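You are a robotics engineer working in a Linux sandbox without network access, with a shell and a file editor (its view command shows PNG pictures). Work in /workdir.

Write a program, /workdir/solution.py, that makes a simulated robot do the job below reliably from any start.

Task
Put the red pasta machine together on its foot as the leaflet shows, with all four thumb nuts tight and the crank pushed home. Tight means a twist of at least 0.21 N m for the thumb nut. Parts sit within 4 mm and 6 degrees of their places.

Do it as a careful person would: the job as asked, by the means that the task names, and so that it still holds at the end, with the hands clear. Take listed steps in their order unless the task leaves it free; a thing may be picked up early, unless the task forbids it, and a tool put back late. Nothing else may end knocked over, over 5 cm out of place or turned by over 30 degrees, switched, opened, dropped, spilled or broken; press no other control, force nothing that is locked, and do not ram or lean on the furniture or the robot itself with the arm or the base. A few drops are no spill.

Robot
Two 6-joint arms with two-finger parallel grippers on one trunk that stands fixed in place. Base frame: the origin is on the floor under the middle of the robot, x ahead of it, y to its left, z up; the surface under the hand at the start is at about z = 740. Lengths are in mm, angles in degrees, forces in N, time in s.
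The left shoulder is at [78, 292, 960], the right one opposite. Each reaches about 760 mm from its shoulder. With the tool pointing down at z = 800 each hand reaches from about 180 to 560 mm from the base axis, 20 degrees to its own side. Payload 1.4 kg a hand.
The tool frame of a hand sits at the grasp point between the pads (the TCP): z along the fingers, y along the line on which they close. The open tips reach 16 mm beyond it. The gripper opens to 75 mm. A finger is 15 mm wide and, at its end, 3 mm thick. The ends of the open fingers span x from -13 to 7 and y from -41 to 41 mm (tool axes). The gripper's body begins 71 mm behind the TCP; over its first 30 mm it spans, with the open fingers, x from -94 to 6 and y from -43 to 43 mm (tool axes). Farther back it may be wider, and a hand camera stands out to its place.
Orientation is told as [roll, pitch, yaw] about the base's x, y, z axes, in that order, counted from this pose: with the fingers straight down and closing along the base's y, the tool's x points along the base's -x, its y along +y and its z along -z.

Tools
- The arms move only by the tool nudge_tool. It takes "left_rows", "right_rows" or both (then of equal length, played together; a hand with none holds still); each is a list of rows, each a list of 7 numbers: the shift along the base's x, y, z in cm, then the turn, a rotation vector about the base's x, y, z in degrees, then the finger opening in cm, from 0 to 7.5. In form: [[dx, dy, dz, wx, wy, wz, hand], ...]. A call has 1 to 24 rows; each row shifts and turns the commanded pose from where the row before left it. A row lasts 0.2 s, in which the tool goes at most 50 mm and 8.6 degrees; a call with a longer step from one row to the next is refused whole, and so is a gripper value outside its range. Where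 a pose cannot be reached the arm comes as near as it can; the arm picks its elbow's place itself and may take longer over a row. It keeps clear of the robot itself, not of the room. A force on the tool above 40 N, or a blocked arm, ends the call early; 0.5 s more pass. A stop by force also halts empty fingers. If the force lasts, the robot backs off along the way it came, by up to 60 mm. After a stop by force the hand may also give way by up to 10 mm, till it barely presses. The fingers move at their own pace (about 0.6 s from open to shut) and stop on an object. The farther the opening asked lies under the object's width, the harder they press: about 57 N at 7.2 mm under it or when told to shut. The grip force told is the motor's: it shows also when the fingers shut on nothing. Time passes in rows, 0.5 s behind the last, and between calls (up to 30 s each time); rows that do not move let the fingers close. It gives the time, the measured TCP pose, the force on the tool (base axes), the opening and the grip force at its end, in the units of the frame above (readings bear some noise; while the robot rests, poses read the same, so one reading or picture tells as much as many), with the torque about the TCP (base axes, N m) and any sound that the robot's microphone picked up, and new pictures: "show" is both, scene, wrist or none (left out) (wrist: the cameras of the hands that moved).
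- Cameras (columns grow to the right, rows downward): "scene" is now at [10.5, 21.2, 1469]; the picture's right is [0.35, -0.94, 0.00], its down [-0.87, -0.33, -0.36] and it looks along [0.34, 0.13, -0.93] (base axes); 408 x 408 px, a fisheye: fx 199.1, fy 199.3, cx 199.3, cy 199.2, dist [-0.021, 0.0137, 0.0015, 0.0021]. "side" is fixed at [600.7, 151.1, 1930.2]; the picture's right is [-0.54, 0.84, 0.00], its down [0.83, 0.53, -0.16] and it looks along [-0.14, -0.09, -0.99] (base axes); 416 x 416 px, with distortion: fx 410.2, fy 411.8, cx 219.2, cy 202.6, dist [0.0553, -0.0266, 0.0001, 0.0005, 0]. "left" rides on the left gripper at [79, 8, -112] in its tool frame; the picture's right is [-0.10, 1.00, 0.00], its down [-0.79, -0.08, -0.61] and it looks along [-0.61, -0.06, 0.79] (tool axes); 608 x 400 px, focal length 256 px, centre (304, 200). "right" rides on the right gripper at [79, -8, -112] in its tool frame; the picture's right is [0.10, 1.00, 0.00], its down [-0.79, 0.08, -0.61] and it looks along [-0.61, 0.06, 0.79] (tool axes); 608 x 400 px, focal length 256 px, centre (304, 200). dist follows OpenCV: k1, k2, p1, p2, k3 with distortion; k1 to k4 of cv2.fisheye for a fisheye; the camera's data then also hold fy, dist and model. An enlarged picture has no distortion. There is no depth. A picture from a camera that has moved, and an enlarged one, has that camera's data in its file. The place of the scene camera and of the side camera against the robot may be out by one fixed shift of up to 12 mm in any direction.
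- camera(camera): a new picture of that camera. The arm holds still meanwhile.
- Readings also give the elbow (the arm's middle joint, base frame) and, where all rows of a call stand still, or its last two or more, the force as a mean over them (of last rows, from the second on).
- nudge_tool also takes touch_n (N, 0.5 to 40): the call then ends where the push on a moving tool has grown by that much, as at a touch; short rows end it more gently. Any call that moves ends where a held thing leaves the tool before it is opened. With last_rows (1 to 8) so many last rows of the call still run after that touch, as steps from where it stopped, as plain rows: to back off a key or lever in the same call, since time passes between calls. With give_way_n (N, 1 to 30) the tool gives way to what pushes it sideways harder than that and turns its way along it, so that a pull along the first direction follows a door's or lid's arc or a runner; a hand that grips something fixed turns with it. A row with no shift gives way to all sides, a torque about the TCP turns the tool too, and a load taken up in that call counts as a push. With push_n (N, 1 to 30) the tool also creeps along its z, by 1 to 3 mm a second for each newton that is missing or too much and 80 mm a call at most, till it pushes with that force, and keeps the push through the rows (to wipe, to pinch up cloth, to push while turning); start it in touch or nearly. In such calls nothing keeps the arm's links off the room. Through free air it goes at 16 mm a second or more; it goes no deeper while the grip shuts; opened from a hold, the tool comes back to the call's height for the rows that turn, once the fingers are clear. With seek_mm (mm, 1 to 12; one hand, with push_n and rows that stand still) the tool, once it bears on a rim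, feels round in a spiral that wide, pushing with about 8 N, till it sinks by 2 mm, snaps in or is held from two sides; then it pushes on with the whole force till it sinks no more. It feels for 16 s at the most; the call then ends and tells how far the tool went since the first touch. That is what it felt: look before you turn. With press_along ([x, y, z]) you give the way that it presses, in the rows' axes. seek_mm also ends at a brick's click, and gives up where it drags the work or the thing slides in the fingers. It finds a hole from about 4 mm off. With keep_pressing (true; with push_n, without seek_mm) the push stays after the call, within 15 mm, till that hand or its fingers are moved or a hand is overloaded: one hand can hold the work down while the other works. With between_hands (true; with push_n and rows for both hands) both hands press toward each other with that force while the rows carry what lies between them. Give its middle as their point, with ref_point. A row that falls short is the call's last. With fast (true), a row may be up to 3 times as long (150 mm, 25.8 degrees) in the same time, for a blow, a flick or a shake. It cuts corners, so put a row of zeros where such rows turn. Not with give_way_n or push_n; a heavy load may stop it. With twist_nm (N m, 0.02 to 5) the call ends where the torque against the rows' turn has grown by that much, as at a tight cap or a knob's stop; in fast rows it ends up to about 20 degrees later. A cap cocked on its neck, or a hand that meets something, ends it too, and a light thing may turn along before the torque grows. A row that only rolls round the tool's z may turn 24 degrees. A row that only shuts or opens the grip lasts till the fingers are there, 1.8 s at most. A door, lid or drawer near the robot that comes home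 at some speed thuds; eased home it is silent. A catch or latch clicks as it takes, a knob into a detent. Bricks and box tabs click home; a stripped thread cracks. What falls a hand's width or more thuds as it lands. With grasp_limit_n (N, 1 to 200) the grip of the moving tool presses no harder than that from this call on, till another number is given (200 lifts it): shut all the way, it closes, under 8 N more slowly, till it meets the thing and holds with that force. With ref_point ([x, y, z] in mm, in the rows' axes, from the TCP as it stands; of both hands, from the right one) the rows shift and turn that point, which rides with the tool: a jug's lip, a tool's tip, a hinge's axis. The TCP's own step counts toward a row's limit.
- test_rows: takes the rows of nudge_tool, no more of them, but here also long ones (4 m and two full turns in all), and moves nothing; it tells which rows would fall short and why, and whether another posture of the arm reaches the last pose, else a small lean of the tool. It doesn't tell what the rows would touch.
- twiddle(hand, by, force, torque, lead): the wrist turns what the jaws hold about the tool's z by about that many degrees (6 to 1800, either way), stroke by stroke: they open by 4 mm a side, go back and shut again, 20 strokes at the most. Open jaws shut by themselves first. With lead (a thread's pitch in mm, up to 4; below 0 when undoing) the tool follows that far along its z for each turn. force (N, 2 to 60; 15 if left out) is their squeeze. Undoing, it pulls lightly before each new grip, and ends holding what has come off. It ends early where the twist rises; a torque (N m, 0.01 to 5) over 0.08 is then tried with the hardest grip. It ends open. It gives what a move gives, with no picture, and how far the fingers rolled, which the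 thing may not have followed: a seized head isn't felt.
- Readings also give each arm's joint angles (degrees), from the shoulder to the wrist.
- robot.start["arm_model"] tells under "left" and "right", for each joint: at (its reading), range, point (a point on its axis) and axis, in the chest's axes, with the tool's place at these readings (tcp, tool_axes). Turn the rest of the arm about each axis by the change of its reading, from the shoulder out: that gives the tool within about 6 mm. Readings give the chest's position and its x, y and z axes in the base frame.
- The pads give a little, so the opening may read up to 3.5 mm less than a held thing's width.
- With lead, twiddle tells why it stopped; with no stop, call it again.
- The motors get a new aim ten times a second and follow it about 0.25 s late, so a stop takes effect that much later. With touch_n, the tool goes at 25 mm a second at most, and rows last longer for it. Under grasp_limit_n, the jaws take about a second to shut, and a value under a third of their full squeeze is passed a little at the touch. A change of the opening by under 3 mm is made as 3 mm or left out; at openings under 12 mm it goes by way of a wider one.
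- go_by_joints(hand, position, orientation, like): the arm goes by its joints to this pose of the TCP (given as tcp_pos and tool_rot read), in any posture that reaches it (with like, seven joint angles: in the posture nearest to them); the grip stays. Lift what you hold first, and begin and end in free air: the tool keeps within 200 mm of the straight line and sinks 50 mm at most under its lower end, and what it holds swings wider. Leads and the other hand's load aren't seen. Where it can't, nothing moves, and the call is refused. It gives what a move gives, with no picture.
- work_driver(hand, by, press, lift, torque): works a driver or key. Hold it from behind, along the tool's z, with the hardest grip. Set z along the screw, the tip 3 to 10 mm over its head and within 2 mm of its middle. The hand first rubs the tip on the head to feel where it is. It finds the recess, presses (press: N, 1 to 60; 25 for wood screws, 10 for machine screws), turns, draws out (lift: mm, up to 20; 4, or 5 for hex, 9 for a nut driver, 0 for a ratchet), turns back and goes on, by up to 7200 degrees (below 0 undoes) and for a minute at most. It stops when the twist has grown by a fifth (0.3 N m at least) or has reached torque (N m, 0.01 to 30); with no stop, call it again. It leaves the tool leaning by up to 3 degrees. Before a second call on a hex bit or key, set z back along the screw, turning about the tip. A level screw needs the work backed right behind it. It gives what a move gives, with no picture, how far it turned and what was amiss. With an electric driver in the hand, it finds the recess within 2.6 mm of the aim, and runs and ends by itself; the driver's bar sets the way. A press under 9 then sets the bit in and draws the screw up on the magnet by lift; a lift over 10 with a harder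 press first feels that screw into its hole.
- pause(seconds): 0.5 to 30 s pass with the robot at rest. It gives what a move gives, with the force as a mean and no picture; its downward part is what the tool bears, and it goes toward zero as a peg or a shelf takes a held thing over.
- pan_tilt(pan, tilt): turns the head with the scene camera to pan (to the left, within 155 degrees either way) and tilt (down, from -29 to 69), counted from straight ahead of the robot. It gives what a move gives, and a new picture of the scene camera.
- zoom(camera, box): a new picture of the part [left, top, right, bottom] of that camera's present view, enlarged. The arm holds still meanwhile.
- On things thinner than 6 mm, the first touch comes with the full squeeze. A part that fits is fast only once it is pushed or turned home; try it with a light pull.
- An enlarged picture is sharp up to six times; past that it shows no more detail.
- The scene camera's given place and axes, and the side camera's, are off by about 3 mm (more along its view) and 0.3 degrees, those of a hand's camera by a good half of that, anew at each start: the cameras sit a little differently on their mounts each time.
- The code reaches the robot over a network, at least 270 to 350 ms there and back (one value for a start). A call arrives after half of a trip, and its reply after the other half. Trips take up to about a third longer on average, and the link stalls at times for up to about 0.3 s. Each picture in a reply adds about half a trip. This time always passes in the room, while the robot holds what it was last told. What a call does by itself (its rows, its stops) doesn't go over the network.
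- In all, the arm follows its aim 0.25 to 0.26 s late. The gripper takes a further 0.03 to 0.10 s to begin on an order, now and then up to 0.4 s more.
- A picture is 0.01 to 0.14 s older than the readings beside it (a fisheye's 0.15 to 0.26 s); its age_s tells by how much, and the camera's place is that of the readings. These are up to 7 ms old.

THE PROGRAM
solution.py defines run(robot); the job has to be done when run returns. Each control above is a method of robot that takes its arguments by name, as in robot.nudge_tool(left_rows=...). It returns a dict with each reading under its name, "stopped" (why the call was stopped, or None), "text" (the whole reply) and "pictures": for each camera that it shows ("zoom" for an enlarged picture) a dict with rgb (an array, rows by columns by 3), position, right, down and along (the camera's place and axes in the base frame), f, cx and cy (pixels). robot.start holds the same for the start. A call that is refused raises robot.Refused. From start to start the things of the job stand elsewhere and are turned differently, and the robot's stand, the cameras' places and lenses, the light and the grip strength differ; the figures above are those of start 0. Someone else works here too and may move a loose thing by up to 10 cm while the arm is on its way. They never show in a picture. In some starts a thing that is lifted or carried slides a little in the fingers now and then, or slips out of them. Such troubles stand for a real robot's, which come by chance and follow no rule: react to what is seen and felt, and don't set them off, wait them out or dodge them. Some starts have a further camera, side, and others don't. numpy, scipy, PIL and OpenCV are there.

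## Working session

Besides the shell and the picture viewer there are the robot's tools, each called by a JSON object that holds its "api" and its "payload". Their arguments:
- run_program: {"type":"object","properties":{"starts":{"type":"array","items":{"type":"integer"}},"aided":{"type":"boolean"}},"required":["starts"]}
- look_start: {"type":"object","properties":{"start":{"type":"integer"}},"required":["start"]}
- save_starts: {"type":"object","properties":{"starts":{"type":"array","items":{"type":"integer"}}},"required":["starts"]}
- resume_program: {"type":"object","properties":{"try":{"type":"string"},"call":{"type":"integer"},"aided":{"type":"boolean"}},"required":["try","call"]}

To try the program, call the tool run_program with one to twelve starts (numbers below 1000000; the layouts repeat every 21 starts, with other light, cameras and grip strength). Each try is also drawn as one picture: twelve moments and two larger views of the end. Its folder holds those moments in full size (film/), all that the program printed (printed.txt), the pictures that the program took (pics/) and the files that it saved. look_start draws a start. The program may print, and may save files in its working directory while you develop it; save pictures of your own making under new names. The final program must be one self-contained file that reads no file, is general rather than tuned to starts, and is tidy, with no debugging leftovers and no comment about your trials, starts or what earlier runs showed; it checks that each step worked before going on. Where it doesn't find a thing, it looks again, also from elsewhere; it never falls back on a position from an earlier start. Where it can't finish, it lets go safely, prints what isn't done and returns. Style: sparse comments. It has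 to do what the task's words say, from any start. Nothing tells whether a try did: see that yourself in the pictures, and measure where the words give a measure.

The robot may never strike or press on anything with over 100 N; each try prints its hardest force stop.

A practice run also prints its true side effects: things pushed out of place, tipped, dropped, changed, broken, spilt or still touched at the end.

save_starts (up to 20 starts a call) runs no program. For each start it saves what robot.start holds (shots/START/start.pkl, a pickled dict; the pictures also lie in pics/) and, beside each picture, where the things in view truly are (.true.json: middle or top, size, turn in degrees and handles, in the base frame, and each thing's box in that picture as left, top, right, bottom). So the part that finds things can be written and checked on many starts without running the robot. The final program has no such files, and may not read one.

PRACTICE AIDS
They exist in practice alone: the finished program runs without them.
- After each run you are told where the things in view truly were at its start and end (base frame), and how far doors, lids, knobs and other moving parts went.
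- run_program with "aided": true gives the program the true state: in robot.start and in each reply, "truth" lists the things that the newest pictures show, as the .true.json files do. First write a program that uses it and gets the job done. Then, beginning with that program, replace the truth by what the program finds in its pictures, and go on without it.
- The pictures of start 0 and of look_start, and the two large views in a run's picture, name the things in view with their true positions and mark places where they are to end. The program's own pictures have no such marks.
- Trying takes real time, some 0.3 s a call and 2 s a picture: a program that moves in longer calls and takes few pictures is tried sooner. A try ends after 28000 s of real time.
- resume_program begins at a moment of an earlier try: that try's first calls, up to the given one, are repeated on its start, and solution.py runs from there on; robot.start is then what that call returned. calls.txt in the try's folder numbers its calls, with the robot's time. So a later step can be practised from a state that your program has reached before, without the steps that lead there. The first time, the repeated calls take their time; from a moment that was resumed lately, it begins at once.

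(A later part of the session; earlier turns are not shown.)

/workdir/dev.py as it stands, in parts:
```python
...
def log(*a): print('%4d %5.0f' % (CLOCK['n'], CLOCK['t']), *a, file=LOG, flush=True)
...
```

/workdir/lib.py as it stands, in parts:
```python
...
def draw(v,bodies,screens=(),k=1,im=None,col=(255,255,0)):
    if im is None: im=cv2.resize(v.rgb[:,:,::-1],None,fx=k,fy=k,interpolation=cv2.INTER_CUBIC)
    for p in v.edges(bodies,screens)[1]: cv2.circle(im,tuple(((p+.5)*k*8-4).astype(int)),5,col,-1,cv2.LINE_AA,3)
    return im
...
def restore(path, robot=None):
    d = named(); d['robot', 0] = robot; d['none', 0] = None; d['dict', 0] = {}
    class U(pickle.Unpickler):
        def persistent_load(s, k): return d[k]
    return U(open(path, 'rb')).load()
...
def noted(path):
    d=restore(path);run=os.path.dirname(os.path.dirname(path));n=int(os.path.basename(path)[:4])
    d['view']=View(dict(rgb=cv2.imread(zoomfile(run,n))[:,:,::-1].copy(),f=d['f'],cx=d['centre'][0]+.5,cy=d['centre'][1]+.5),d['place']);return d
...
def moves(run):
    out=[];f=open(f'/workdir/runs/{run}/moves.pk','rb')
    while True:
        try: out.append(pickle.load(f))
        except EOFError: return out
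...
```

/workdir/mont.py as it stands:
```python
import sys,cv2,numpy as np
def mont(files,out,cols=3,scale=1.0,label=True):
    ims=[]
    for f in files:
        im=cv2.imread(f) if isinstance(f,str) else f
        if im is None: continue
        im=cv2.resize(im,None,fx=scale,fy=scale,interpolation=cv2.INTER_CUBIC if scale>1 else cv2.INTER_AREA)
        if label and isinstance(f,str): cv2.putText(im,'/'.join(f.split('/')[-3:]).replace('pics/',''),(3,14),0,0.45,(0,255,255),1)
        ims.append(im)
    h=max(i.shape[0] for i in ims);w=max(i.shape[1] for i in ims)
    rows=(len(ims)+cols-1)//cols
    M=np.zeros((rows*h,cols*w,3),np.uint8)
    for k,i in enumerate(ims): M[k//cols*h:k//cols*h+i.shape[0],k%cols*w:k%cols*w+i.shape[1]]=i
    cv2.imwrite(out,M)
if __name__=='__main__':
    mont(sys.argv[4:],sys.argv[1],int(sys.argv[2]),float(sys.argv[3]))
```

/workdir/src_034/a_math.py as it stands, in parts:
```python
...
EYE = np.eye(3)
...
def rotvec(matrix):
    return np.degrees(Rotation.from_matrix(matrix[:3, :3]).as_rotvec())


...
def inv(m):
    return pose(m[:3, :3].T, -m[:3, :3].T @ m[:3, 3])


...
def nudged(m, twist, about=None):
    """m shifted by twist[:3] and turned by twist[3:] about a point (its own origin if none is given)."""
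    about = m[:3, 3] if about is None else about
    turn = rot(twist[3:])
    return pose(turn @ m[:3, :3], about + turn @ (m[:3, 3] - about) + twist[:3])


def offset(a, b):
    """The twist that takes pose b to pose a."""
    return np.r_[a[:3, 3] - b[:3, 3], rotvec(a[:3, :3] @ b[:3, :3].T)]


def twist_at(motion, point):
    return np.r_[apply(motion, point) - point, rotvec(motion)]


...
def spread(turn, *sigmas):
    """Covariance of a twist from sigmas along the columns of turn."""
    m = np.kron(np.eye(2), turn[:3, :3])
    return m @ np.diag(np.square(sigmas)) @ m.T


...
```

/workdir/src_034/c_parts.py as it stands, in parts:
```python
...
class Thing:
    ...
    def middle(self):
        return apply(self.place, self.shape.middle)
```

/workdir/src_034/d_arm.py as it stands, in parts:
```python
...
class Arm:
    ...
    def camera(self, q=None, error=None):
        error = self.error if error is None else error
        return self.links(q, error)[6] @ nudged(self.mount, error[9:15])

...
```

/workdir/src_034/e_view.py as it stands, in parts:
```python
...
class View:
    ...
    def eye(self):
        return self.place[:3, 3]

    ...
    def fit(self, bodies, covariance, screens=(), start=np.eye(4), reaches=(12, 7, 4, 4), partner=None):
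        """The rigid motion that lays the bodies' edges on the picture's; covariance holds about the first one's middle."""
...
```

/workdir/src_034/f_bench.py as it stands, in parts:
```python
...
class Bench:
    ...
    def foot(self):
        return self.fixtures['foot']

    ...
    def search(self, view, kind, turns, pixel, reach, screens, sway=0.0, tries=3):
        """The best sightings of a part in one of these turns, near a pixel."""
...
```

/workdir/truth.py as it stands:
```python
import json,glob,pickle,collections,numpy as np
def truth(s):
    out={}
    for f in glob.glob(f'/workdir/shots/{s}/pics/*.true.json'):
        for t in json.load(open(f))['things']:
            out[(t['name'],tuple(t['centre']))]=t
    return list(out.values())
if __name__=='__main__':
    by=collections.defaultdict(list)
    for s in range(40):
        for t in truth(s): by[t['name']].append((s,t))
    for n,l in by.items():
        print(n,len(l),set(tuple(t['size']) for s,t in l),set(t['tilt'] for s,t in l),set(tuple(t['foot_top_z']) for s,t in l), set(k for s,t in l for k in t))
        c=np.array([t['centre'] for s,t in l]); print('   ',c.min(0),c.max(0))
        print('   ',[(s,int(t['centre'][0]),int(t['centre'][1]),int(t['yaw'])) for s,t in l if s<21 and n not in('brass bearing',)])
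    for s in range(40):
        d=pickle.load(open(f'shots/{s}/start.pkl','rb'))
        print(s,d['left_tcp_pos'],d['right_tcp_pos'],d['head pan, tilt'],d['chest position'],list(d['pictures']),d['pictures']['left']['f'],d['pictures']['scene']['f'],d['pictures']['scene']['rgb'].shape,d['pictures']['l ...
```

```bash
cd /workdir; sed -n 95,239p src/e_view*; sed -n 330,420p src/g_plan*
```

```text
        return ~shaded.any(1) & (depth_along(screens, self.eye, rays) > far - 0.6)

    def shows(self, body, screens, share=0.25):
        points = apply(body[1], body[0].at)
        return np.mean(self.inside(self.pixels(points)) & self.open_to(points, screens)) > share

    def edges(self, bodies, screens=()):
        """The points on the bodies' edges that can be seen: place, pixel, normal in the picture and length in pixels."""
        found = []
        for shape, place in bodies:
            to = apply(inv(place), self.eye) - shape.at
            a, b = np.sum(to * shape.n1, 1) > 0, np.sum(to * shape.n2, 1) > 0
            i = np.where(shape.crease, a | b, a != b)
            found.append(np.c_[apply(place, shape.at[i]), (shape.tangent * shape.length[:, None])[i] @ place[:3, :3].T])
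        points, spans = np.hsplit(np.vstack(found), 2)
        pixels = self.pixels(points)
        along = self.pixels(points + spans) - pixels
        i = np.flatnonzero(self.inside(pixels) & (norm(along, axis=1) > 0.1))
        i = i[self.open_to(points[i], [*bodies, *screens])]
        return points[i], pixels[i], unit(along[i])[:, ::-1] * (1, -1), norm(along[i], axis=1)

    def steps_near(self, pixels, normals, reach):
        """The three strongest steps in colour across each edge point: how far off, and how sure."""
        across, tangents = np.arange(-reach - 1, reach + 2)[:, None], normals[:, None, ::-1] * (-1, 1)
        colour = 0
        for k in (-1.5, 0, 1.5):
            at = (pixels[:, None] + normals[:, None] * across + k * tangents).astype(np.float32)
            colour = colour + cv2.remap(self.tone, at, None, cv2.INTER_LINEAR, borderMode=cv2.BORDER_REPLICATE) / 3
        g = norm(colour[:, 2:] - colour[:, :-2], axis=2)
        tops = np.where((g[:, 1:-1] > g[:, 2:]) & (g[:, 1:-1] >= g[:, :-2]), g[:, 1:-1], 0)
        j = np.argsort(-tops, 1)[:, :3]
        a, b, c, top = (np.take_along_axis(m, j + k, 1) for m, k in ((g, 0), (g, 1), (g, 2), (tops, 0)))
        return j + 1 - reach + np.clip(0.5 * (a - c) / (a - 2 * b + c - 1e-9), -0.5, 0.5), top ** 2 / (top ** 2 + 0.03 ** 2)

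    def measure(self, bodies, screens, pivot, reach):
        """Per edge point: the steps near it, how it shifts with a twist about pivot, and its length in pixels."""
        points, pixels, normals, lengths = self.edges(bodies, screens)
        if len(points) < 6:
            return np.zeros((0, 13))
        local = apply(inv(self.place), points)
        slope = np.c_[normals, -np.sum(normals * local[:, :2], 1) / local[:, 2]] * self.f / local[:, 2:] @ self.place[:3, :3].T
        return np.c_[(*self.steps_near(pixels, normals, reach), slope, np.radians(np.cross(points - pivot, slope)), lengths)]

    def fit(self, bodies, covariance, screens=(), start=np.eye(4), reaches=(12, 7, 4, 4), partner=None):
        """The rigid motion that lays the bodies' edges on the picture's; covariance holds about the first one's middle."""
        centre = apply(bodies[0][1], bodies[0][0].middle)
        prior, motion, views = np.linalg.inv(covariance), start, [self] + [partner] * bool(partner)
        for reach in reaches:
            pivot = apply(motion, centre)
            found = [view.measure([(s, motion @ p) for s, p in bodies], screens, pivot, reach) for view in views]
            off, sure, slope, lengths = np.hsplit(np.vstack(found), (3, 6, 12))
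            if not len(off):
                return Fit(motion, centre, np.zeros((6, 6)), 0.0, 0)
            so_far, step, share = np.r_[pivot - centre, rotvec(motion)], np.zeros(6), np.minimum(lengths[:, 0] / 8, 1)
            for sigma in np.geomspace(reach / 2, max(0.8, reach / 6), 6):
                weights = sure * np.exp(-0.5 * ((off - (slope @ step)[:, None]) / sigma) ** 2)
                weights /= weights.sum(1, keepdims=True) + 0.1
                information = slope.T @ (slope * (weights.sum(1) * share)[:, None]) / sigma ** 2
                pull = slope.T @ (np.sum(weights * off, 1) * share) / sigma ** 2
                step = np.linalg.solve(information + prior, pull - prior @ so_far)
            motion = nudged(motion, step, pivot)
        lengths = np.concatenate([rows[:, 12] * (self.scale(centre) / view.scale(centre)) ** 0.7 for rows, view in zip(found, views)])
        return Fit(motion, centre, information, np.average(weights.sum(1), weights=lengths), lengths.sum())

    def colour_fit(self, body, screens):
        """How much of a body shows its colours, less what doesn't (mm2)."""
        shape, place = body
        pixels = self.pixels(apply(place, shape.corners))
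        low, high = pixels.min(0).clip(0, self.size - 1), pixels.max(0).clip(0, self.size - 1)
        step = max(1.0, np.sqrt(np.prod(high - low) / 2500))
        pixels = np.mgrid[low[0]:high[0]:step, low[1]:high[1]:step].reshape(2, -1).T
        rays = self.rays(pixels)
        depth, material = shape.cast(apply(inv(place), self.eye), rays @ place[:3, :3])
        i = np.flatnonzero(np.isfinite(depth))
        i = i[self.open_to(self.eye + rays[i] * depth[i, None], screens)]
        x, y = np.int32(pixels[i] + 0.5).T
        area = (step / self.scale(apply(place, shape.middle))) ** 2
        return area * sum(self.like[m][y, x][material[i] == m].sum() for m in shape.materials)

    def classify(self):
        """Works out, per material, how well each pixel shows it: from -1 to 1."""
        blank = self.rgb.max(2) == 0
        self.hidden = blank.astype(np.uint8)
        if self.like:
            return self
        logs = np.log(cv2.GaussianBlur(self.rgb.astype(np.float32), (0, 0), 0.8) + 4)
        features = [logs[..., 0] - logs[..., 1], logs[..., 2] - logs[..., 1], logs[..., 1]]
        red, blue, light = few = np.array([f[::5, ::5].ravel() for f in features])
        green = few[:, (red < 0.02) & (2 * red + blue < -0.15) & (blue < 0.1) & (light > 3.6)]
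        table = np.median(green, 1) if green.shape[1] > 200 else np.float32((-0.12, -0.13, 4.5))
        odds = {}
        for material, numbers in COLOURS.items():
            off = sum(((f - (t + m)) / s) ** 2 for f, t, m, s in zip(features, table, numbers[::2], numbers[1::2]))
            odds[material] = (1 + off / 8) ** -5 / float(np.prod(numbers[1::2]))
        half = sum(odds.values()) / 2
        self.like = {material: np.where(blank, 0, p / half - 1) for material, p in odds.items()}
        self.like[MIRROR] = np.maximum(self.like[PALE], -0.3 * self.like[RED])
        return self

    def paint(self, canvas, body, value=None, k=1.0, shift=0.0):
        """Draws a body in its materials' numbers, or in one value."""
        shape, place = body
        eye = apply(inv(place), self.eye)
        for piece in sorted(shape.pieces, key=lambda p: -norm((p.low + p.high) / 2 - eye)):
            corners = apply(place, piece.corners)
            ahead = (corners - self.eye) @ self.place[:3, 2] - 5
            if ahead.max() < 0:
                continue
            if ahead.min() < 0:
                i, j = np.nonzero((ahead[:, None] > 0) & (ahead < 0))
                cuts = corners[i] + (corners[j] - corners[i]) * np.c_[ahead[i] / (ahead[i] - ahead[j])]
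                corners = np.vstack([corners[ahead > 0], cuts])
            outline = np.int32((self.pixels(corners) * k + shift).clip(-1e5, 1e5) * 16)
            cv2.fillConvexPoly(canvas, cv2.convexHull(outline), piece.material if value is None else value, cv2.LINE_8, 4)

    def hide(self, bodies):
        """What these bodies cover tells nothing about anything else."""
        canvas = np.zeros_like(self.hidden)
        for body in bodies:
            self.paint(canvas, body, 1)
        self.hidden |= cv2.dilate(canvas, np.ones((3, 3), np.uint8))

    def match(self, shape, places, reach):
        """Slides the shape's colours over the picture by up to reach mm, from each of the places.

        Gives per place the area that agrees (mm2), its share of the part in view, that part's share and the shift."""
        middle = apply(places[0], shape.middle)
        scale, at = self.scale(middle), self.pixels(middle)
        k = min(1.0, 70 / (shape.radius * scale))
        spans = [np.abs(self.pixels(apply(p, shape.corners)) - at).max() for p in places[::len(places) // 6 + 1]]
        half, slide = min(int(max(spans) * k * 1.15) + 3, 250), int(reach * scale * k)
        warp, size = np.c_[np.eye(2) * k, half + slide - at * k], (2 * (half + slide) + 1,) * 2
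        seen = 1 - cv2.warpAffine(self.hidden, warp, size, flags=cv2.INTER_NEAREST, borderValue=1)
        window = np.dstack([cv2.warpAffine(self.like[m], warp, size) * seen - 0.08 * (1 - seen) for m in shape.materials])
        results = []
        for place in places:
            canvas = np.full((6 * half + 3,) * 2, ANY, np.uint8)
            self.paint(canvas, (shape, place), None, 3 * k, 3 * (half - at * k) + 1)
            canvas = canvas[1::3, 1::3]
            template = np.float32(canvas[..., None] == shape.materials)
            _, best, _, (x, y) = cv2.minMaxLoc(cv2.matchTemplate(np.float32(window), template, cv2.TM_CCORR))
            shown, whole = np.sum(seen[y:y + 2 * half + 1, x:x + 2 * half + 1][canvas != ANY]) + 1, template.sum() + 1
            results.append((best / (k * scale) ** 2, (best + 0.08 * (whole - shown)) / shown, shown / whole,
                            (np.array([x, y]) - slide) / k))
        return results
            width = widths[i // len(targets)]
            room = leeway + np.min([self.arm_clearance(arm, q.reshape(-1, 6)[i], [width, width + 5], [thing], 6) for q in postures], 0)
            total[i] = cost[i] + np.where(room > 0.3, 5 / room.clip(0.3), np.inf)
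        return np.where(total < limit, total, np.inf).reshape(len(grips), -1)

    def best_target(self, arm, targets, leeway=2.0):
        """The best of the targets for the part in a hand, if it can reach any."""
        if not targets:
            return None
        costs = self.drops(arm, arm.held, inv(arm.in_hand)[None], np.array([arm.width + 2]), np.zeros(1), targets, leeway=leeway)
        return targets[np.argmin(costs)] if np.isfinite(costs).any() else None

    def pickable(self, thing, grasps, place):
        """Per arm, the grasps that it can take on a part at a place: indices, costs and finger gaps."""
        among, options = np.flatnonzero((place @ grasps.tools)[:, 2, 2] < -0.1), {}
        for arm in self.arms:
            cost, gaps = self.picks(arm, thing, place, grasps, among)
            cost += thing.shunned(arm, grasps.tools[among])
            i = np.argsort(cost)[:np.isfinite(cost).sum()]
            if len(i):
                options[arm] = among[i], cost[i], gaps[i]
        return options

    def hardship(self, thing, place):
        """How hard a part at a place will be to pinch once the machine stands."""
        self.bench.fixtures['machine'] = Thing('machine', self.bench.foot.place)
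        options = self.pickable(thing, self.grasps(thing.kind), place)
        del self.bench.fixtures['machine']
        return min((costs[0] for _, costs, _ in options.values()), default=np.inf)

    def best_move(self, thing, grasps, options, targets, most=2000):
        best = None
        for arm, (among, costs, gaps) in options.items():
            i = np.flatnonzero(~(grasps.rough[among] & targets[0].final))[:most]
            if len(i):
                total = self.drops(arm, thing, grasps.grips[among[i]], grasps.widths[among[i]], costs[i], targets,
                                   best.cost if best else np.inf)
                g, t = np.unravel_index(np.argmin(total), total.shape)
                if np.isfinite(total[g, t]):
                    best = Move(arm, grasps, among[i[g]], gaps[i[g]], targets[t], total[g, t])
        return best

    def spots(self, thing, rests, count=140):
        """Free places on the table's near part to set a part down at."""
        shape, yaws = thing.shape, range(0, 360, 30)
        turned = np.array([self.bench.rested(shape, rz(a) @ r, np.zeros(3)) for r in rests for a in yaws])
        grid = np.mgrid[280:500:25, -500:501:25, :1].reshape(3, -1).T
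        places = np.concatenate([raised(turned, at) for at in grid[self.bench.on_table(grid, 35)]])
        points = carried(places, shape.at[::len(shape.at) // 40])
        room = np.where(self.bench.on_table(points, 15).all(1), self.clearance(points, 0, [thing], 45, False), 0)
        room[(self.bench.floor(points) > TABLE_Z).any(1)] = 0
        room = np.minimum(room, self.bench.foot.shape.distance(apply(inv(self.bench.foot.place), points)).min(1) / 1.6)
        places, room = places[room > 14], room[room > 14]
        chosen = np.argsort(-room - 35 * RANDOM.random(len(room)))
        return [Target(places[i], 60 / room[i]) for i in chosen[:count * 4]]

    def finishing_costs(self, thing, goals, spots):
        """What it would cost to take a part from each spot to its goal, going by reach alone at the spot."""
        grasps, places = self.grasps(thing.kind), np.array([s.place for s in spots])
        best = np.full(len(spots), np.inf)
        for arm in self.arms:
            among = np.flatnonzero(~grasps.rough)
            costs = self.drops(arm, thing, grasps.tools[among], grasps.widths[among], grasps.costs[among], goals, 30, 0, 1000).min(1)
            i = np.argsort(costs)[:min(np.isfinite(costs).sum(), 150)]
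            if len(i):
                tools = places[:, None] @ grasps.tools[among[i]]
                low = carried(tools.reshape(-1, 4, 4), LOWEST)[..., 2].min(1).reshape(tools.shape[:2]) < TABLE_Z + 0.7
                best = np.minimum(best, (self.strain(arm, tools, HOVER * UP)[1] + costs[i] + np.where(low, np.inf, 0)).min(1))
        return best

    def waystations(self, thing, goals):
        """Spots to set a part down at, each with what it would still cost from there."""
        nearest = nearest_rest(thing)
        spots = self.spots(thing, [RESTS[thing.kind][0]] + [nearest] * (nearest is not RESTS[thing.kind][0]))
        left = self.finishing_costs(thing, goals, spots) if spots else np.array([])
        good = np.array([s.place for s, cost in zip(spots, left) if np.isfinite(cost)])
        for spot, cost in zip(spots, left):
            if np.isinf(cost):
                apart = (3 - np.einsum('nij,ij->n', good[:, :3, :3], spot.place[:3, :3])
                         + norm(good[:, :3, 3] - spot.place[:3, 3], axis=1) / 150).min() if len(good) else 0
                cost = 25 + 3 * apart
            spot.cost += cost
        return spots

    def stroke(self, nut):
        """The arm and the tool poses of the longest stroke that turns a nut clockwise on its stud."""
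        best = (0, None, None)
        for arm, tilt in itertools.product(self.arms, range(-54, 55, 9)):
            turns = [rz(a) @ ry(tilt) @ DOWN for a in range(0, -720, -6)]
            tools = np.array([pose(turn, apply(nut.place, (0, 0, 12)) - turn @ PINCH) for turn in turns])
            q, cost = self.strain(arm, tools, -10 * UP, 40, 8)
```

```bash
cd /workdir; export OMP_NUM_THREADS=1 OPENBLAS_NUM_THREADS=1; cat > t_82.py <<'E'
from lib import *
job=restore('runs/034_start82/ck_0145.pk'); arm=job.arms[1]
print('q',arm.q,'err',arm.error); print('foot',job.bench.foot.place[:3,3],rotvec(job.bench.foot.place))
print('gauged',job.hands.gauged[arm][0])
print('sig',np.sqrt(np.diag(arm.error_cov)))
ims=[]
for n in (61,63,94,96,100,128,133,145):
    d=noted('runs/034_start82/n/%04d_anchor.pk'%n); v=d['view']; b=d['bodies']; sc=d['screens']
    c=job.bench.foot.middle()
    res=[]
    for a in (-4,0,4):
      for dx in (-8,0,8):
        st=nudged(np.eye(4),(dx,0,0,0,a,0),c)
        f=v.fit(b,spread(EYE,15,15,15,5,5,5),sc,st,(16,12,8,5,4,4))
        res.append((f.quality,f.count,f.twist,f))
    res.sort(key=lambda r:-r[0])
    print(n,'used',twist_at(d['motion'],c))
    for r in res[:2]: print('   ',round(r[0],3),int(r[1]),r[2],'sig',np.sqrt(np.diag(np.linalg.inv(r[3].information+1e-6*np.eye(6)))))
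    ims.append(draw(v,[(s,res[0][3].motion@p) for s,p in b],sc))
cv2.imwrite('v/a.png',np.vstack([np.hstack(ims[i:i+3]) for i in (0,3)]))
E
python t_82.py
```

```text
q [36.15 49.55 40.42 69.18 99.82 29.59] err [  1.28   4.18  -6.73   3.68   1.98   4.6   -9.28 -12.4   -3.79   1.     0.86   2.8   -0.53  -0.65   0.2    0.22  -0.22  -0.2   -0.53   0.68  -0.09]
foot [519.03 -99.65 788.  ] [0.   0.   0.21]
gauged [-0.08 -0.46  1.97  0.29  0.69  4.05 11.99  1.05  8.2   0.3   1.19  0.97 -0.18  0.2   0.14 -0.07  0.18 -0.07 -0.21  0.02  0.04]
sig [0.27 0.33 0.47 0.44 0.16 0.32 1.77 1.64 2.2  0.49 0.65 0.62 0.12 0.11 0.21 0.1  0.14 0.2  0.15 0.13 0.11]
61 used [ 0.82 -1.17 -0.08  0.02  0.43 -0.38]
    0.821 1215 [ 2.71 -1.41  0.54  0.36  1.34 -1.1 ] sig [0.31 0.13 0.53 0.11 0.19 0.11]
    0.821 1215 [ 2.7  -1.4   0.59  0.36  1.35 -1.1 ] sig [0.31 0.13 0.53 0.11 0.2  0.11]
63 used [ 1.91 -0.96  2.05 -0.06  2.79 -0.45]
    0.826 1619 [ 1.98 -0.9   2.88 -0.15  3.47 -0.33] sig [0.23 0.07 0.38 0.07 0.16 0.08]
    0.824 1619 [ 1.96 -0.9   2.92 -0.15  3.47 -0.33] sig [0.23 0.07 0.38 0.07 0.16 0.08]
94 used [-3.2   0.49 -3.6   0.42  0.4  -0.86]
    0.798 1374 [-6.18  0.81 -3.76  0.46 -0.98 -0.12] sig [0.24 0.1  0.37 0.08 0.12 0.1 ]
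    0.798 1374 [-6.16  0.8  -3.77  0.47 -0.98 -0.12] sig [0.24 0.1  0.37 0.08 0.12 0.1 ]
96 used [0.41 1.3  3.47 0.16 1.67 0.22]
    0.868 1547 [0.22 1.31 4.12 0.15 2.01 0.26] sig [0.25 0.06 0.36 0.06 0.14 0.07]
    0.868 1547 [0.22 1.31 4.12 0.15 2.01 0.26] sig [0.25 0.06 0.36 0.06 0.14 0.07]
100 used [-0.75  0.59  1.11 -0.2   1.6   0.08]
    0.849 1560 [-0.97  0.57  1.79 -0.19  1.91  0.13] sig [0.24 0.07 0.37 0.06 0.15 0.07]
    0.849 1560 [-0.96  0.57  1.79 -0.19  1.91  0.13] sig [0.24 0.07 0.37 0.06 0.15 0.07]
128 used [ 0.31 -0.44  1.16  0.08  0.41 -0.12]
    0.839 1578 [ 0.28 -0.44  1.35  0.07  0.53 -0.1 ] sig [0.24 0.07 0.38 0.07 0.16 0.07]
    0.838 1578 [ 0.26 -0.44  1.38  0.07  0.53 -0.11] sig [0.24 0.07 0.38 0.07 0.16 0.07]
133 used [-1.22  1.45 -0.88 -0.03  0.82  0.07]
    0.864 1514 [-1.32  1.44 -0.59 -0.04  0.95  0.07] sig [0.26 0.06 0.39 0.06 0.15 0.07]
    0.864 1515 [-1.31  1.44 -0.6  -0.04  0.95  0.07] sig [0.26 0.06 0.39 0.06 0.15 0.07]
145 used [-2.84 -1.49 -1.59 -0.08  1.11 -0.04]
    0.861 1616 [-2.97 -1.48 -1.32 -0.1   1.2  -0.06] sig [0.34 0.07 0.44 0.06 0.1  0.06]
    0.861 1616 [-2.96 -1.47 -1.34 -0.1   1.19 -0.06] sig [0.35 0.07 0.44 0.06 0.1  0.06]
```

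View /workdir/v/a.png

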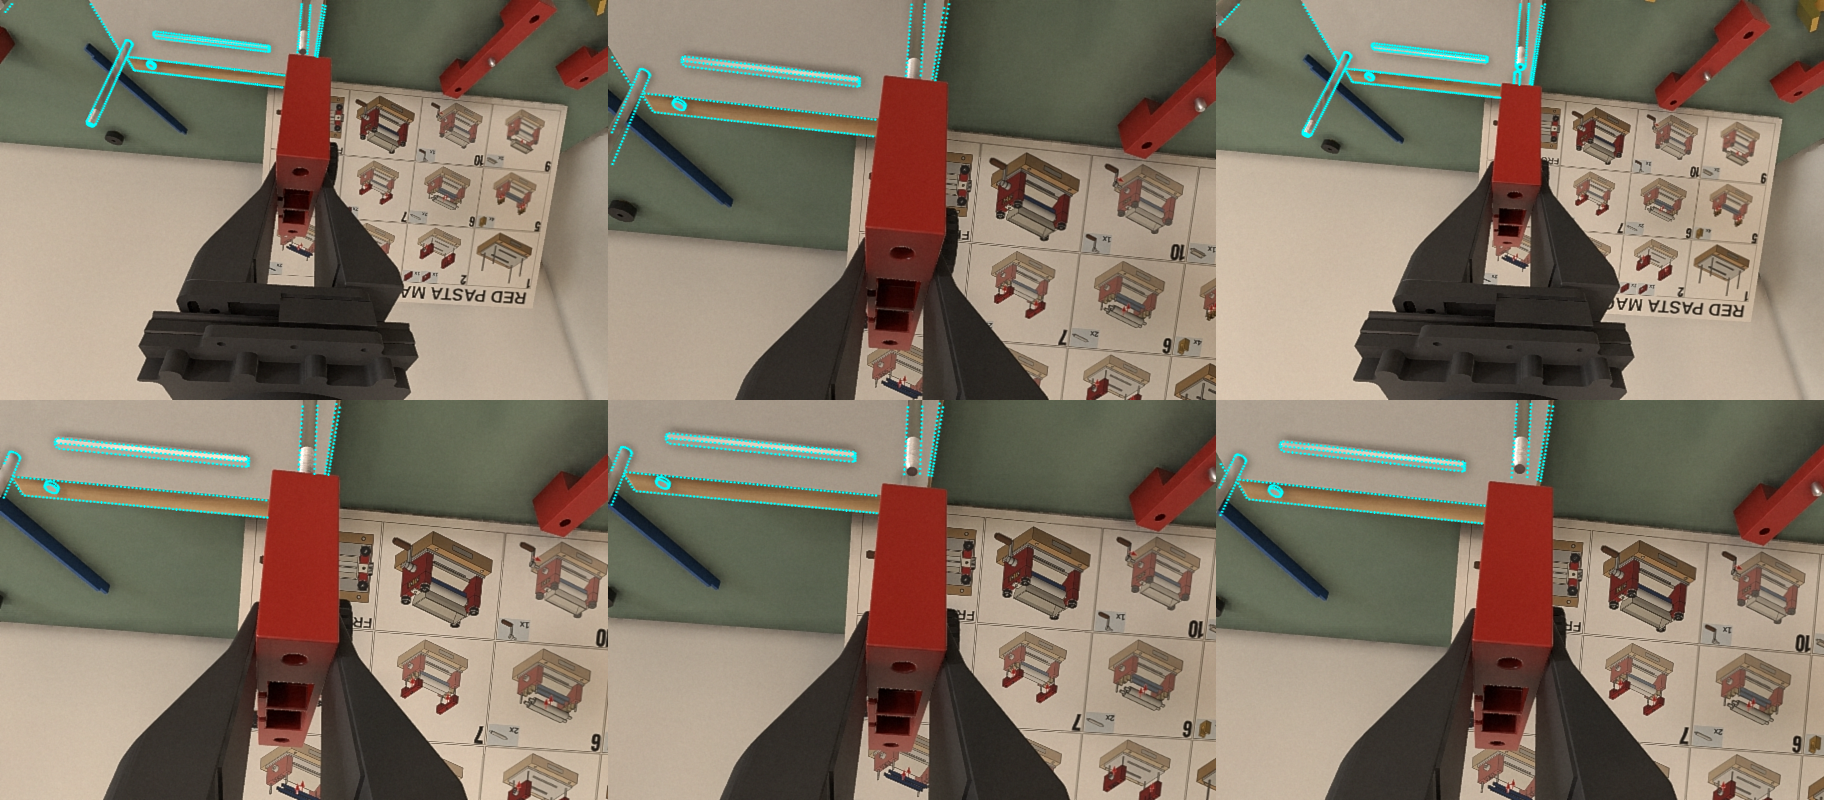

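```bash
cd /workdir; export OMP_NUM_THREADS=1 OPENBLAS_NUM_THREADS=1; cat > t_82.py <<'E'
from lib import *
job=restore('runs/034_start82/ck_0145.pk'); arm=job.arms[1]
M=[m for m in moves('034_start82') if m['side']==-1]
c=job.bench.foot.middle(); g=job.hands.gauged[arm][0].copy(); g[15:]=0
for f in sorted(glob.glob('runs/034_start82/n/*_anchor.pk')):
    n=int(os.path.basename(f)[:4])
    if n<24: continue
    d=restore(f); m=[m for m in M if m['n']<=n][-1]
    seen=inv(d['motion'])@d['place']
    print(n,m['q'],'seen-gauged',offset(seen,arm.camera(m['q'],g)),'used-gauged',offset(d['place'],arm.camera(m['q'],g)), 'at foot',twist_at(seen@inv(arm.camera(m['q'],g)),c))
print(seen)
E
python t_82.py; grep -n "FOOT\|'foot'" src/c_parts.py | head; sed -n '/def foot/,/^def /p' src/c_parts.py
```

```text
24 [ 12.89  18.8   81.77  69.95  86.08 -11.78] seen-gauged [ 2.66  1.65  3.92 -0.34  0.34 -0.09] used-gauged [-2.45 -7.64 -6.39  0.47 -2.08  4.32] at foot [ 1.36 -0.23  1.81 -0.34  0.34 -0.09]
26 [ 20.11   2.41 110.08  41.68  82.57 -87.29] seen-gauged [-2.37 -0.27 -1.24  0.03  0.1   0.12] used-gauged [ 6.39  3.8   5.34 -0.46 -0.   -0.08] at foot [-3.21  0.06 -1.31  0.03  0.1   0.12]
28 [11.69 12.08 95.89 41.29 77.97 35.44] seen-gauged [ 1.36 -0.31 -1.12  0.08 -0.12 -0.09] used-gauged [-0.97  0.06  0.98 -0.09  0.29  0.09] at foot [ 1.94 -0.26 -0.67  0.08 -0.12 -0.09]
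61 [ 36.69  46.71  41.81  66.39 105.59  29.43] seen-gauged [-4.53  0.95 -4.19 -0.13 -0.28  0.37] used-gauged [-1.52  0.66 -3.16 -0.12  0.15 -0.  ] at foot [-2.91  1.34 -3.3  -0.13 -0.28  0.37]
63 [ 36.25  47.61  43.02  65.34 105.39  28.9 ] seen-gauged [-16.2    0.69 -13.04  -0.07  -2.96   0.74] used-gauged [-3.94  1.09 -3.89 -0.12 -0.17  0.3 ] at foot [-4.58  2.28 -5.59 -0.07 -2.96  0.74]
67 [ 35.18  47.53  42.22  65.1  103.62  28.86] seen-gauged [-17.55  -1.06 -13.4    0.08  -3.07   0.67] used-gauged [-9.02  1.48 -6.42 -0.13 -1.08  0.59] at foot [-5.41  0.84 -6.15  0.08 -3.07  0.67]
71 [ 35.25  47.7   41.88  64.17 103.74  28.42] seen-gauged [-17.51  -1.39 -14.     0.05  -3.26   0.61] used-gauged [-11.55   0.68  -8.32  -0.13  -1.48   0.53] at foot [-4.8   0.21 -6.4   0.05 -3.26  0.61]
94 [ 36.52  47.61  41.61  67.09 104.92  29.31] seen-gauged [-13.27  -0.85  -8.16  -0.12  -1.51   1.15] used-gauged [-13.81   0.4  -10.1    0.3   -1.11   0.29] at foot [-6.02  1.62 -4.21 -0.12 -1.51  1.15]
96 [ 36.3   46.02  47.02  64.01 104.21  30.1 ] seen-gauged [-17.92  -0.06 -16.62  -0.17  -3.18   0.65] used-gauged [-12.24   0.1   -8.29   0.    -1.51   0.86] at foot [-5.85  1.02 -8.08 -0.17 -3.18  0.65]
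100 [ 36.37  45.1   47.12  63.53 104.22  29.58] seen-gauged [-17.77  -0.48 -16.13  -0.05  -3.35   0.57] used-gauged [-13.14   0.56 -10.88  -0.23  -1.75   0.65] at foot [-4.89  0.84 -7.3  -0.05 -3.35  0.57]
105 [ 36.52  48.87  41.8   67.81 100.97  29.49] seen-gauged [-18.85   1.53 -15.49  -0.01  -3.33   0.58] used-gauged [-15.     0.04 -11.93  -0.    -1.82   0.51] at foot [-6.04  3.03 -6.65 -0.01 -3.33  0.58]
107 [ 35.5   52.48  33.98  72.   102.67  29.42] seen-gauged [-18.64  -0.61 -16.6   -0.1   -3.42   0.51] used-gauged [-17.1    0.46 -12.78   0.01  -2.3    0.59] at foot [-5.41  0.28 -8.09 -0.1  -3.42  0.51]
111 [ 35.63  54.11  31.39  73.98 102.71  29.84] seen-gauged [-18.14  -0.99 -16.59  -0.07  -3.52   0.29] used-gauged [-17.02  -0.69 -14.11  -0.11  -2.58   0.51] at foot [-4.92 -0.53 -7.87 -0.07 -3.52  0.29]
115 [ 35.58  54.01  29.9   75.19 102.03  29.1 ] seen-gauged [-19.02  -1.26 -16.42  -0.04  -3.51   0.43] used-gauged [-16.95  -1.14 -14.5   -0.07  -2.82   0.35] at foot [-5.23 -0.35 -7.67 -0.04 -3.51  0.43]
123 [ 35.87  49.62  40.92  66.52 102.91  29.52] seen-gauged [-17.73  -0.22 -16.35  -0.11  -3.5    0.4 ] used-gauged [-15.6    0.67 -13.14   0.04  -2.53   0.39] at foot [-4.9   0.37 -7.55 -0.11 -3.5   0.4 ]
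125 [ 35.81  53.14  30.9   73.69 102.8   29.72] seen-gauged [-19.45  -0.28 -16.91  -0.16  -3.56   0.38] used-gauged [-18.13  -1.39 -15.01  -0.09  -2.52   0.4 ] at foot [-5.44  0.04 -7.88 -0.16 -3.56  0.38]
128 [ 35.73  53.08  31.71  74.02 102.79  29.28] seen-gauged [-19.66  -0.3  -17.23  -0.16  -3.46   0.58] used-gauged [-17.73  -0.68 -14.85  -0.08  -3.05   0.46] at foot [-5.89  0.56 -8.4  -0.16 -3.46  0.58]
133 [ 35.62  50.11  39.68  68.56 103.18  29.37] seen-gauged [-18.17  -0.67 -15.65  -0.04  -3.5    0.46] used-gauged [-16.72   0.69 -14.39  -0.07  -2.68   0.53] at foot [-5.12  0.32 -6.88 -0.04 -3.5   0.46]
135 [ 35.73  54.01  30.04  74.54 102.7   29.64] seen-gauged [-20.48  -2.11 -21.43  -0.89  -2.3    0.45] used-gauged [-19.05  -1.64 -15.32  -0.07  -2.68   0.44] at foot [-11.17  -4.36 -14.54  -0.89  -2.3    0.45]
139 [ 35.56  51.82  33.01  72.9  102.1   29.89] seen-gauged [-20.02   0.28 -15.79  -0.19  -3.45   0.48] used-gauged [-18.81  -1.7  -18.76  -0.68  -1.99   0.43] at foot [-6.19  0.75 -6.92 -0.19 -3.45  0.48]
145 [36.15 49.55 40.42 69.18 99.82 29.59] seen-gauged [-18.75   1.67 -15.76   0.03  -3.67   0.53] used-gauged [-17.7    0.57 -14.33  -0.04  -2.57   0.49] at foot [-4.68  3.19 -6.06  0.03 -3.67  0.53]
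[[  -0.12    0.45    0.88  355.46]
 [   0.99    0.06    0.11  -14.21]
 [  -0.      0.89   -0.46 1012.06]
 [   0.      0.      0.      1.  ]]
7:FRAME_TOP, YOKE_TOP, ROLLER_X, FOOT_HEIGHT = 62.0, 94.0, 13.5, 48.0
12:    pieces = [box((-60, 60), (-102, 102), (-8, 0), PALE), box((-85, 85), (-105, 105), (-FOOT_HEIGHT, -8), WOOD)]
74:    'foot': foot_shape(),
def foot_shape():
    pieces = [box((-60, 60), (-102, 102), (-8, 0), PALE), box((-85, 85), (-105, 105), (-FOOT_HEIGHT, -8), WOOD)]
    for a in BOTH:
        pieces.append(box((a * 27, a * 30.7), (-55.4, 55.4), (0, 4), PALE))
        for b in BOTH:
            pieces += [lathe((a * STUD_X, b * STUD_Y, 0), STUD, 2, PALE),
                       lathe((a * 73.3, b * 80, 0), [(-8, 3.9), (-5.4, 3.9)], 2, PALE)]
    return Shape(pieces)


def frame_shape(boss_radius, boss_material):
```

{"api": "save_starts", "payload": {"starts": [82]}}

```text
shots/82: start.pkl, pics/000_scene.true.json, pics/000_right.true.json, pics/000_left.true.json, pics/000_side.true.json
```

```bash
cd /workdir; cat > t_fr.py <<'E'
import glob,re
for f in sorted(glob.glob('runs/03[0-4]_start*/log.txt')):
    L=open(f).read().split('\n'); out=[]; cur=None
    for l in L:
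        m=re.search(r'== (\w+ ?\w*) (left|right) from',l)
        if m: kind=m.group(1); cur=None
        g=re.search(r'goal \[.*lean (\d+)',l)
        if g and 'frame' in kind: cur=dict(k=kind[:4],lean=g.group(1),a=[],n=0); out.append(cur)
        if cur is not None:
            a=re.search(r'anchor \[(.*?)\]',l)
            if a: cur['a'].append(float(a.group(1).split()[4]))
            if 'ended at' in l: cur['n']+=1
    print(f[5:16],' | '.join('%s L%s n%d %s'%(c['k'],c['lean'],c['n'],' '.join('%.1f'%v for v in c['a'][:4])) for c in out))
E
python t_fr.py; grep -n "GATES" -A12 src/c_parts.py | head -40; sed -n 140,215p src/h_eyes.py; sed -n 255,278p src/i_hands.py
```

```text
030_start18 
030_start39 
030_start47 
030_start60 
031_start67 dial L18 n1 0.3 0.2 -0.1 0.2 | cran L17 n1 -0.4 0.4 0.0 0.1
031_start68 dial L20 n1 0.3 0.0 0.2 0.1 | cran L18 n1 0.4 0.7 -0.2 0.1
031_start71 dial L18 n1 0.1 0.3 -0.1 0.3 | cran L27 n2 0.3 1.2 0.9 -0.2
031_start72 dial L27 n1 0.1 0.0 -0.2 -0.0 | cran L18 n1 -0.2 0.5 0.3 0.2
032_start29 
032_start50 
032_start71 
032_start8/ 
033_start76 dial L18 n1 0.1 -0.1 -0.1 -0.2 | cran L27 n1 -0.1 0.5 0.0 -0.1
033_start77 dial L25 n1 0.4 0.2 -0.1 0.4 | cran L27 n1 0.1 0.3 -0.0 0.0
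033_start78 dial L47 n1 -0.0 0.7 0.8 -0.6 | cran L18 n1 -0.0 0.3 0.2 0.1
033_start79 dial L17 n1 0.4 -0.1 -0.0 -0.2 | cran L27 n0 0.6 1.6 0.6 1.7 | cran L27 n1 -0.2 -0.2 -0.2 0.1
034_start80 dial L18 n1 -0.0 0.1 0.0 0.0 | cran L36 n1 0.3 0.2 -0.1 -0.0
034_start81 dial L18 n1 0.4 0.1 0.1 0.1 | cran L18 n1 0.5 0.2 0.2 -0.1
034_start82 dial L27 n0 0.4 2.8 2.0 1.8 | dial L27 n4 0.4 1.7 1.6 1.5
034_start83 dial L18 n1 0.3 -0.1 -0.2 0.3 | cran L28 n2 0.1 -0.0 -0.0 -0.1
    def spot_held(self, view, thing, screens, doubt):
        shifts = itertools.product(np.linspace(-2, 2, doubt) * doubt, repeat=2)
        starts = [thing.place] + [shifted(thing.place, view.place[:3, :2] @ shift) for shift in shifts]
        _, fit, place = max((self.weigh([view], thing, start, spread(EYE, *[doubt] * 3, 2, 2, 2), screens, 14) for start in starts),
                            key=lambda r: r[0])
        self.note(view, 'held', Fit(place @ inv(thing.place), thing.middle(), 0, fit.quality, fit.count), [thing.body()], screens)  # DEBUG
        thing.place = place if fit.quality > 0.5 else thing.place
        return fit.quality > 0.5

    def weigh(self, views, thing, start, covariance, screens, first=10):
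        """Fits a part from a start in one or two pictures: how much speaks for the outcome, the fit and the place."""
        fit = views[0].fit([(thing.shape, start)], covariance, screens, np.eye(4), (first, first * 2 // 3, 5, 4), *views[1:])
        place, rating = fit.motion @ start, 6 * (fit.quality - 0.4) * fit.count / views[0].scale(fit.centre)
        if MAIN_MATERIAL[thing.kind] in (RED, BRASS, BLUE):
            rating += sum(view.classify().colour_fit((thing.shape, place), screens) for view in views) * min(1, 20 / thing.shape.radius) ** 0.5
        return rating, fit, place

    def gauge_load(self, arm, view, slip=1.0, head=None):
        """Measures how the part sits in the hand; tells whether it is there, as far as can be seen."""
        thing, tool = arm.held, view.place @ inv(arm.camera()) @ arm.tool()
        screens, pinch, across = arm.gripper(tool) + self.bench.bodies([thing]), apply(tool, PINCH), tool[:3, 1]
        reach = lever(apply(tool @ arm.last_seen, thing.shape.middle) - pinch)
        swing = 4 * (min(slip, 1.2) if thing.kind == 'scraper' else slip)
        doubt = reach @ spread(tool, 2.5 * slip, 1.2, 2.5 * slip, 1.5 * slip, swing, 1.5 * slip) @ reach.T
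        views, first = [view] + [head] * bool(head), int(np.clip(3 * slip * view.scale(pinch), 6, 18))
        if not any(view.shows((thing.shape, tool @ arm.last_seen), screens, 0.1) for view in views):
            log('     load hidden')  # DEBUG
            return True
        pads = apply(tool, [(-1, s * arm.width / 2, z) for s in BOTH for z in (15, 9, 3)])

        def rated(start, reach):
            rating, fit, place = self.weigh(views, thing, start, doubt, screens, reach)
            loose = thing.shape.distance(apply(inv(place), pads)).reshape(2, 3).min(1).max()
            return rating / (1 + (max(loose, 0) / 6) ** 4), fit, place

        rating, fit, place = rated(tool @ arm.last_seen, first)
        for _ in range(3):
            down = unit(np.cross(across, place[:3, np.argmax((thing.shape.high - thing.shape.low) * (1 - np.abs(across @ place[:3, :3])))]))
            slides, turns = [(3, 0), (0, 3)], (5, 10, 16) * bool(head)
            if fit.quality < 0.66:
                slides, turns = slides + [(8, 0), (14, 0), (20, 0), (0, 8), (6, 4), (6, -4)], (5, 10, 16, 24, 33, 45, 60)
            twists = [np.r_[s * (a * np.cross(down, across) + b * down), 0, 0, 0] for s in BOTH for a, b in slides if a < thing.shape.radius / 2]
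            twists += [np.r_[0, 0, 0, s * a * across] for s in BOTH for a in turns]
            starts = [nudged(place, twist, pinch) for twist in twists] + [tool @ arm.as_taken]
            other = max((rated(start, max(first, 12)) for start in starts), key=lambda o: o[0])
            if other[1].quality < 0.5 or other[0] < rating * (1.01 if head or other[1].quality > fit.quality + 0.04 else 1.15):
                break
            rating, fit, place = other
        self.note(view, 'load', Fit(place @ inv(tool @ arm.last_seen), apply(tool @ arm.last_seen, thing.shape.middle), 0, fit.quality, fit.count), [(thing.shape, tool @ arm.last_seen)], screens)  # DEBUG
        if head: overlay(head, 'headload', [([(thing.shape, place)], (255, 255, 0))], screens)  # DEBUG
        if fit.quality < 0.4:
            return False
        # in_hand also takes up what the picture tells of the hand's place beyond the arm's error.
        arm.last_seen, arm.in_hand = inv(tool) @ place, inv(arm.tool()) @ place
        arm.carry()
        return True

    def fix(self, arm, thing, least=0.5):
        """Finds a part in or on the machine near where it is thought to be, with two cameras; tells whether it is there."""
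        view = self.look(arm, apply(thing.place, thing.shape.corners), 40)
        self.anchor(arm, view)
        views, screens = [view, self.glance(thing.middle())], self.bench.bodies([thing]) + arm.gripper()
        rating, fit, place = self.weigh(views, thing, thing.place, spread(EYE, 1.2, 1.2, 1.5, 1, 1, 1), screens)
        for size in (8, 5, 3):
            if fit.quality > 0.66:
                break
            turns = np.clip(size * 70 / thing.shape.radius * np.array([1, 2, 1]), 0, 35)
            starts = [nudged(place, RANDOM.normal(size=6) * np.r_[size, size, size, turns], apply(place, thing.shape.middle))
                      for _ in range(30)]
            doubt = spread(EYE, 5, 5, 5, 5, 8, 5)
            rough = sorted((self.weigh(views[1:], thing, start, doubt, screens, 12) for start in starts), key=lambda r: -r[0])
            other = max((self.weigh(views, thing, r[2], doubt, screens, 16) for r in rough[:8]), key=lambda r: r[0])
            rating, fit, place = other if other[0] > rating + 0.25 * abs(rating) else (rating, fit, place)
        self.note(view, 'fix', Fit(place @ inv(thing.place), thing.middle(), 0, fit.quality, fit.count), [thing.body()], screens)  # DEBUG
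        overlay(views[1], 'headfix', [([(thing.shape, place)], (255, 255, 0))], screens)  # DEBUG
        if fit.quality > least:
                step, miss = arm.correction(self.holding(arm, gate), gate[:3, 3], weights, later=[1])
                step[1] = 0 if 0.2 < step[1] < 1.3 else step[1] - 0.6
                log('    aim', offset(arm.held.place, gate), 'miss %.1f' % miss)  # DEBUG
                if miss < 1 + 0.2 * look and not step[1] or not step.any():
                    break
                arm.pulse(step)
            if pulses < 2:
                break

    def depth(self, arm, target):
        """How far the part still is from its target."""
        return (arm.held.place[:3, 3] - target.place[:3, 3]) @ target.way

    def stir(self, arm, target, depth, push, sways, oval=(1, 1), plumb=False):
        """Presses the part toward a depth, while a sideways force of the given sizes goes round an oval."""
        now = self.depth(arm, target)
        line = shifted(arm.held.place, -now * target.way) if plumb else target.place
        places = [shifted(line, d * target.way) for d in np.linspace(now, depth, len(sways) + 1)[1:]]
        if sways[-1] > 1.5:
            places = places[-1:] * len(places)
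        first = self.bench.foot.place[:3, 0]
        axes, phases = np.array([first, np.cross(target.way, first)]), np.arange(len(sways)) * np.pi / 4
        forces = np.c_[np.cos(phases), np.sin(phases)] * oval * np.c_[sways] @ axes - push * target.way
        twists = 0.11 * sways * np.sin(phases / 2) * (arm.held.kind == 'scraper' and sways[-1] > 1.5 and oval[0] == 1)
```

```bash
cd /workdir; for s in 80 81 83; do echo "== $s"; grep -n "TROUBLE\|TEXT\|REFUSED" runs/034_start$s/log.txt | cut -c1-170 | head -20; tail -2 runs/034_start$s/printed.txt; done
```

```text
== 80
169: 149   306 TROUBLE the chute does not sit right
189: 164   336 TROUBLE missed the chute
210: 181   371 TROUBLE missed the chute
233: 206   416 TROUBLE missed the chute
250: 228   452 TROUBLE the chute is gone
1183:1079  2292 TROUBLE the crank is gone
left 0 calls 1148 sim 2429 real 4040 cpu 133
== 81
55:  60   133 TROUBLE missed the scraper
302: 257   522 TROUBLE the bearing is gone
413: 347   716 TROUBLE the bearing is not as it seemed
left 0 calls 1073 sim 2396 real 4222 cpu 116
== 83
left 0 calls 1013 sim 2286 real 4041 cpu 119
```

```bash
cd /workdir; export OMP_NUM_THREADS=1 OPENBLAS_NUM_THREADS=1; cat > t_82.py <<'E'
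from lib import *
job=restore('runs/034_start82/ck_0145.pk'); arm=job.arms[1]
M=[m for m in moves('034_start82') if m['side']==-1]
c=job.bench.foot.middle(); g=job.hands.gauged[arm][0].copy(); g[15:]=0
ims=[]
for n in (100,):
    d=noted('runs/034_start82/n/%04d_anchor.pk'%n); v=d['view']; b=d['bodies']; sc=d['screens']
    m=[m for m in M if m['n']<=n][-1]
    biased=[(s,d['motion']@p) for s,p in b]
    ims.append(cv2.resize(v.rgb[:,:,::-1],None,fx=4,fy=4,interpolation=cv2.INTER_CUBIC)[:520,:1500])
    ims.append(draw(v,biased,sc,4)[:520,:1500])
    T=arm.camera(m['q'],g)@inv(v.place); v.place=arm.camera(m['q'],g); sc=[(s,T@p) for s,p in sc]
    f=v.fit(b,spread(EYE,5,5,5,.05,.05,.05),sc,np.eye(4),(16,12,8,5,4,4)); print(f.twist,f.quality,f.count)
    ims.append(draw(v,[(s,f.motion@p) for s,p in b],sc,4)[:520,:1500])
cv2.imwrite('v/a.png',np.vstack(ims))
E
python t_82.py
```

```text
[ 1.85 -0.82  3.83  0.08 -0.01 -0.06] 0.7537429161134134 1597.4923643197726
```

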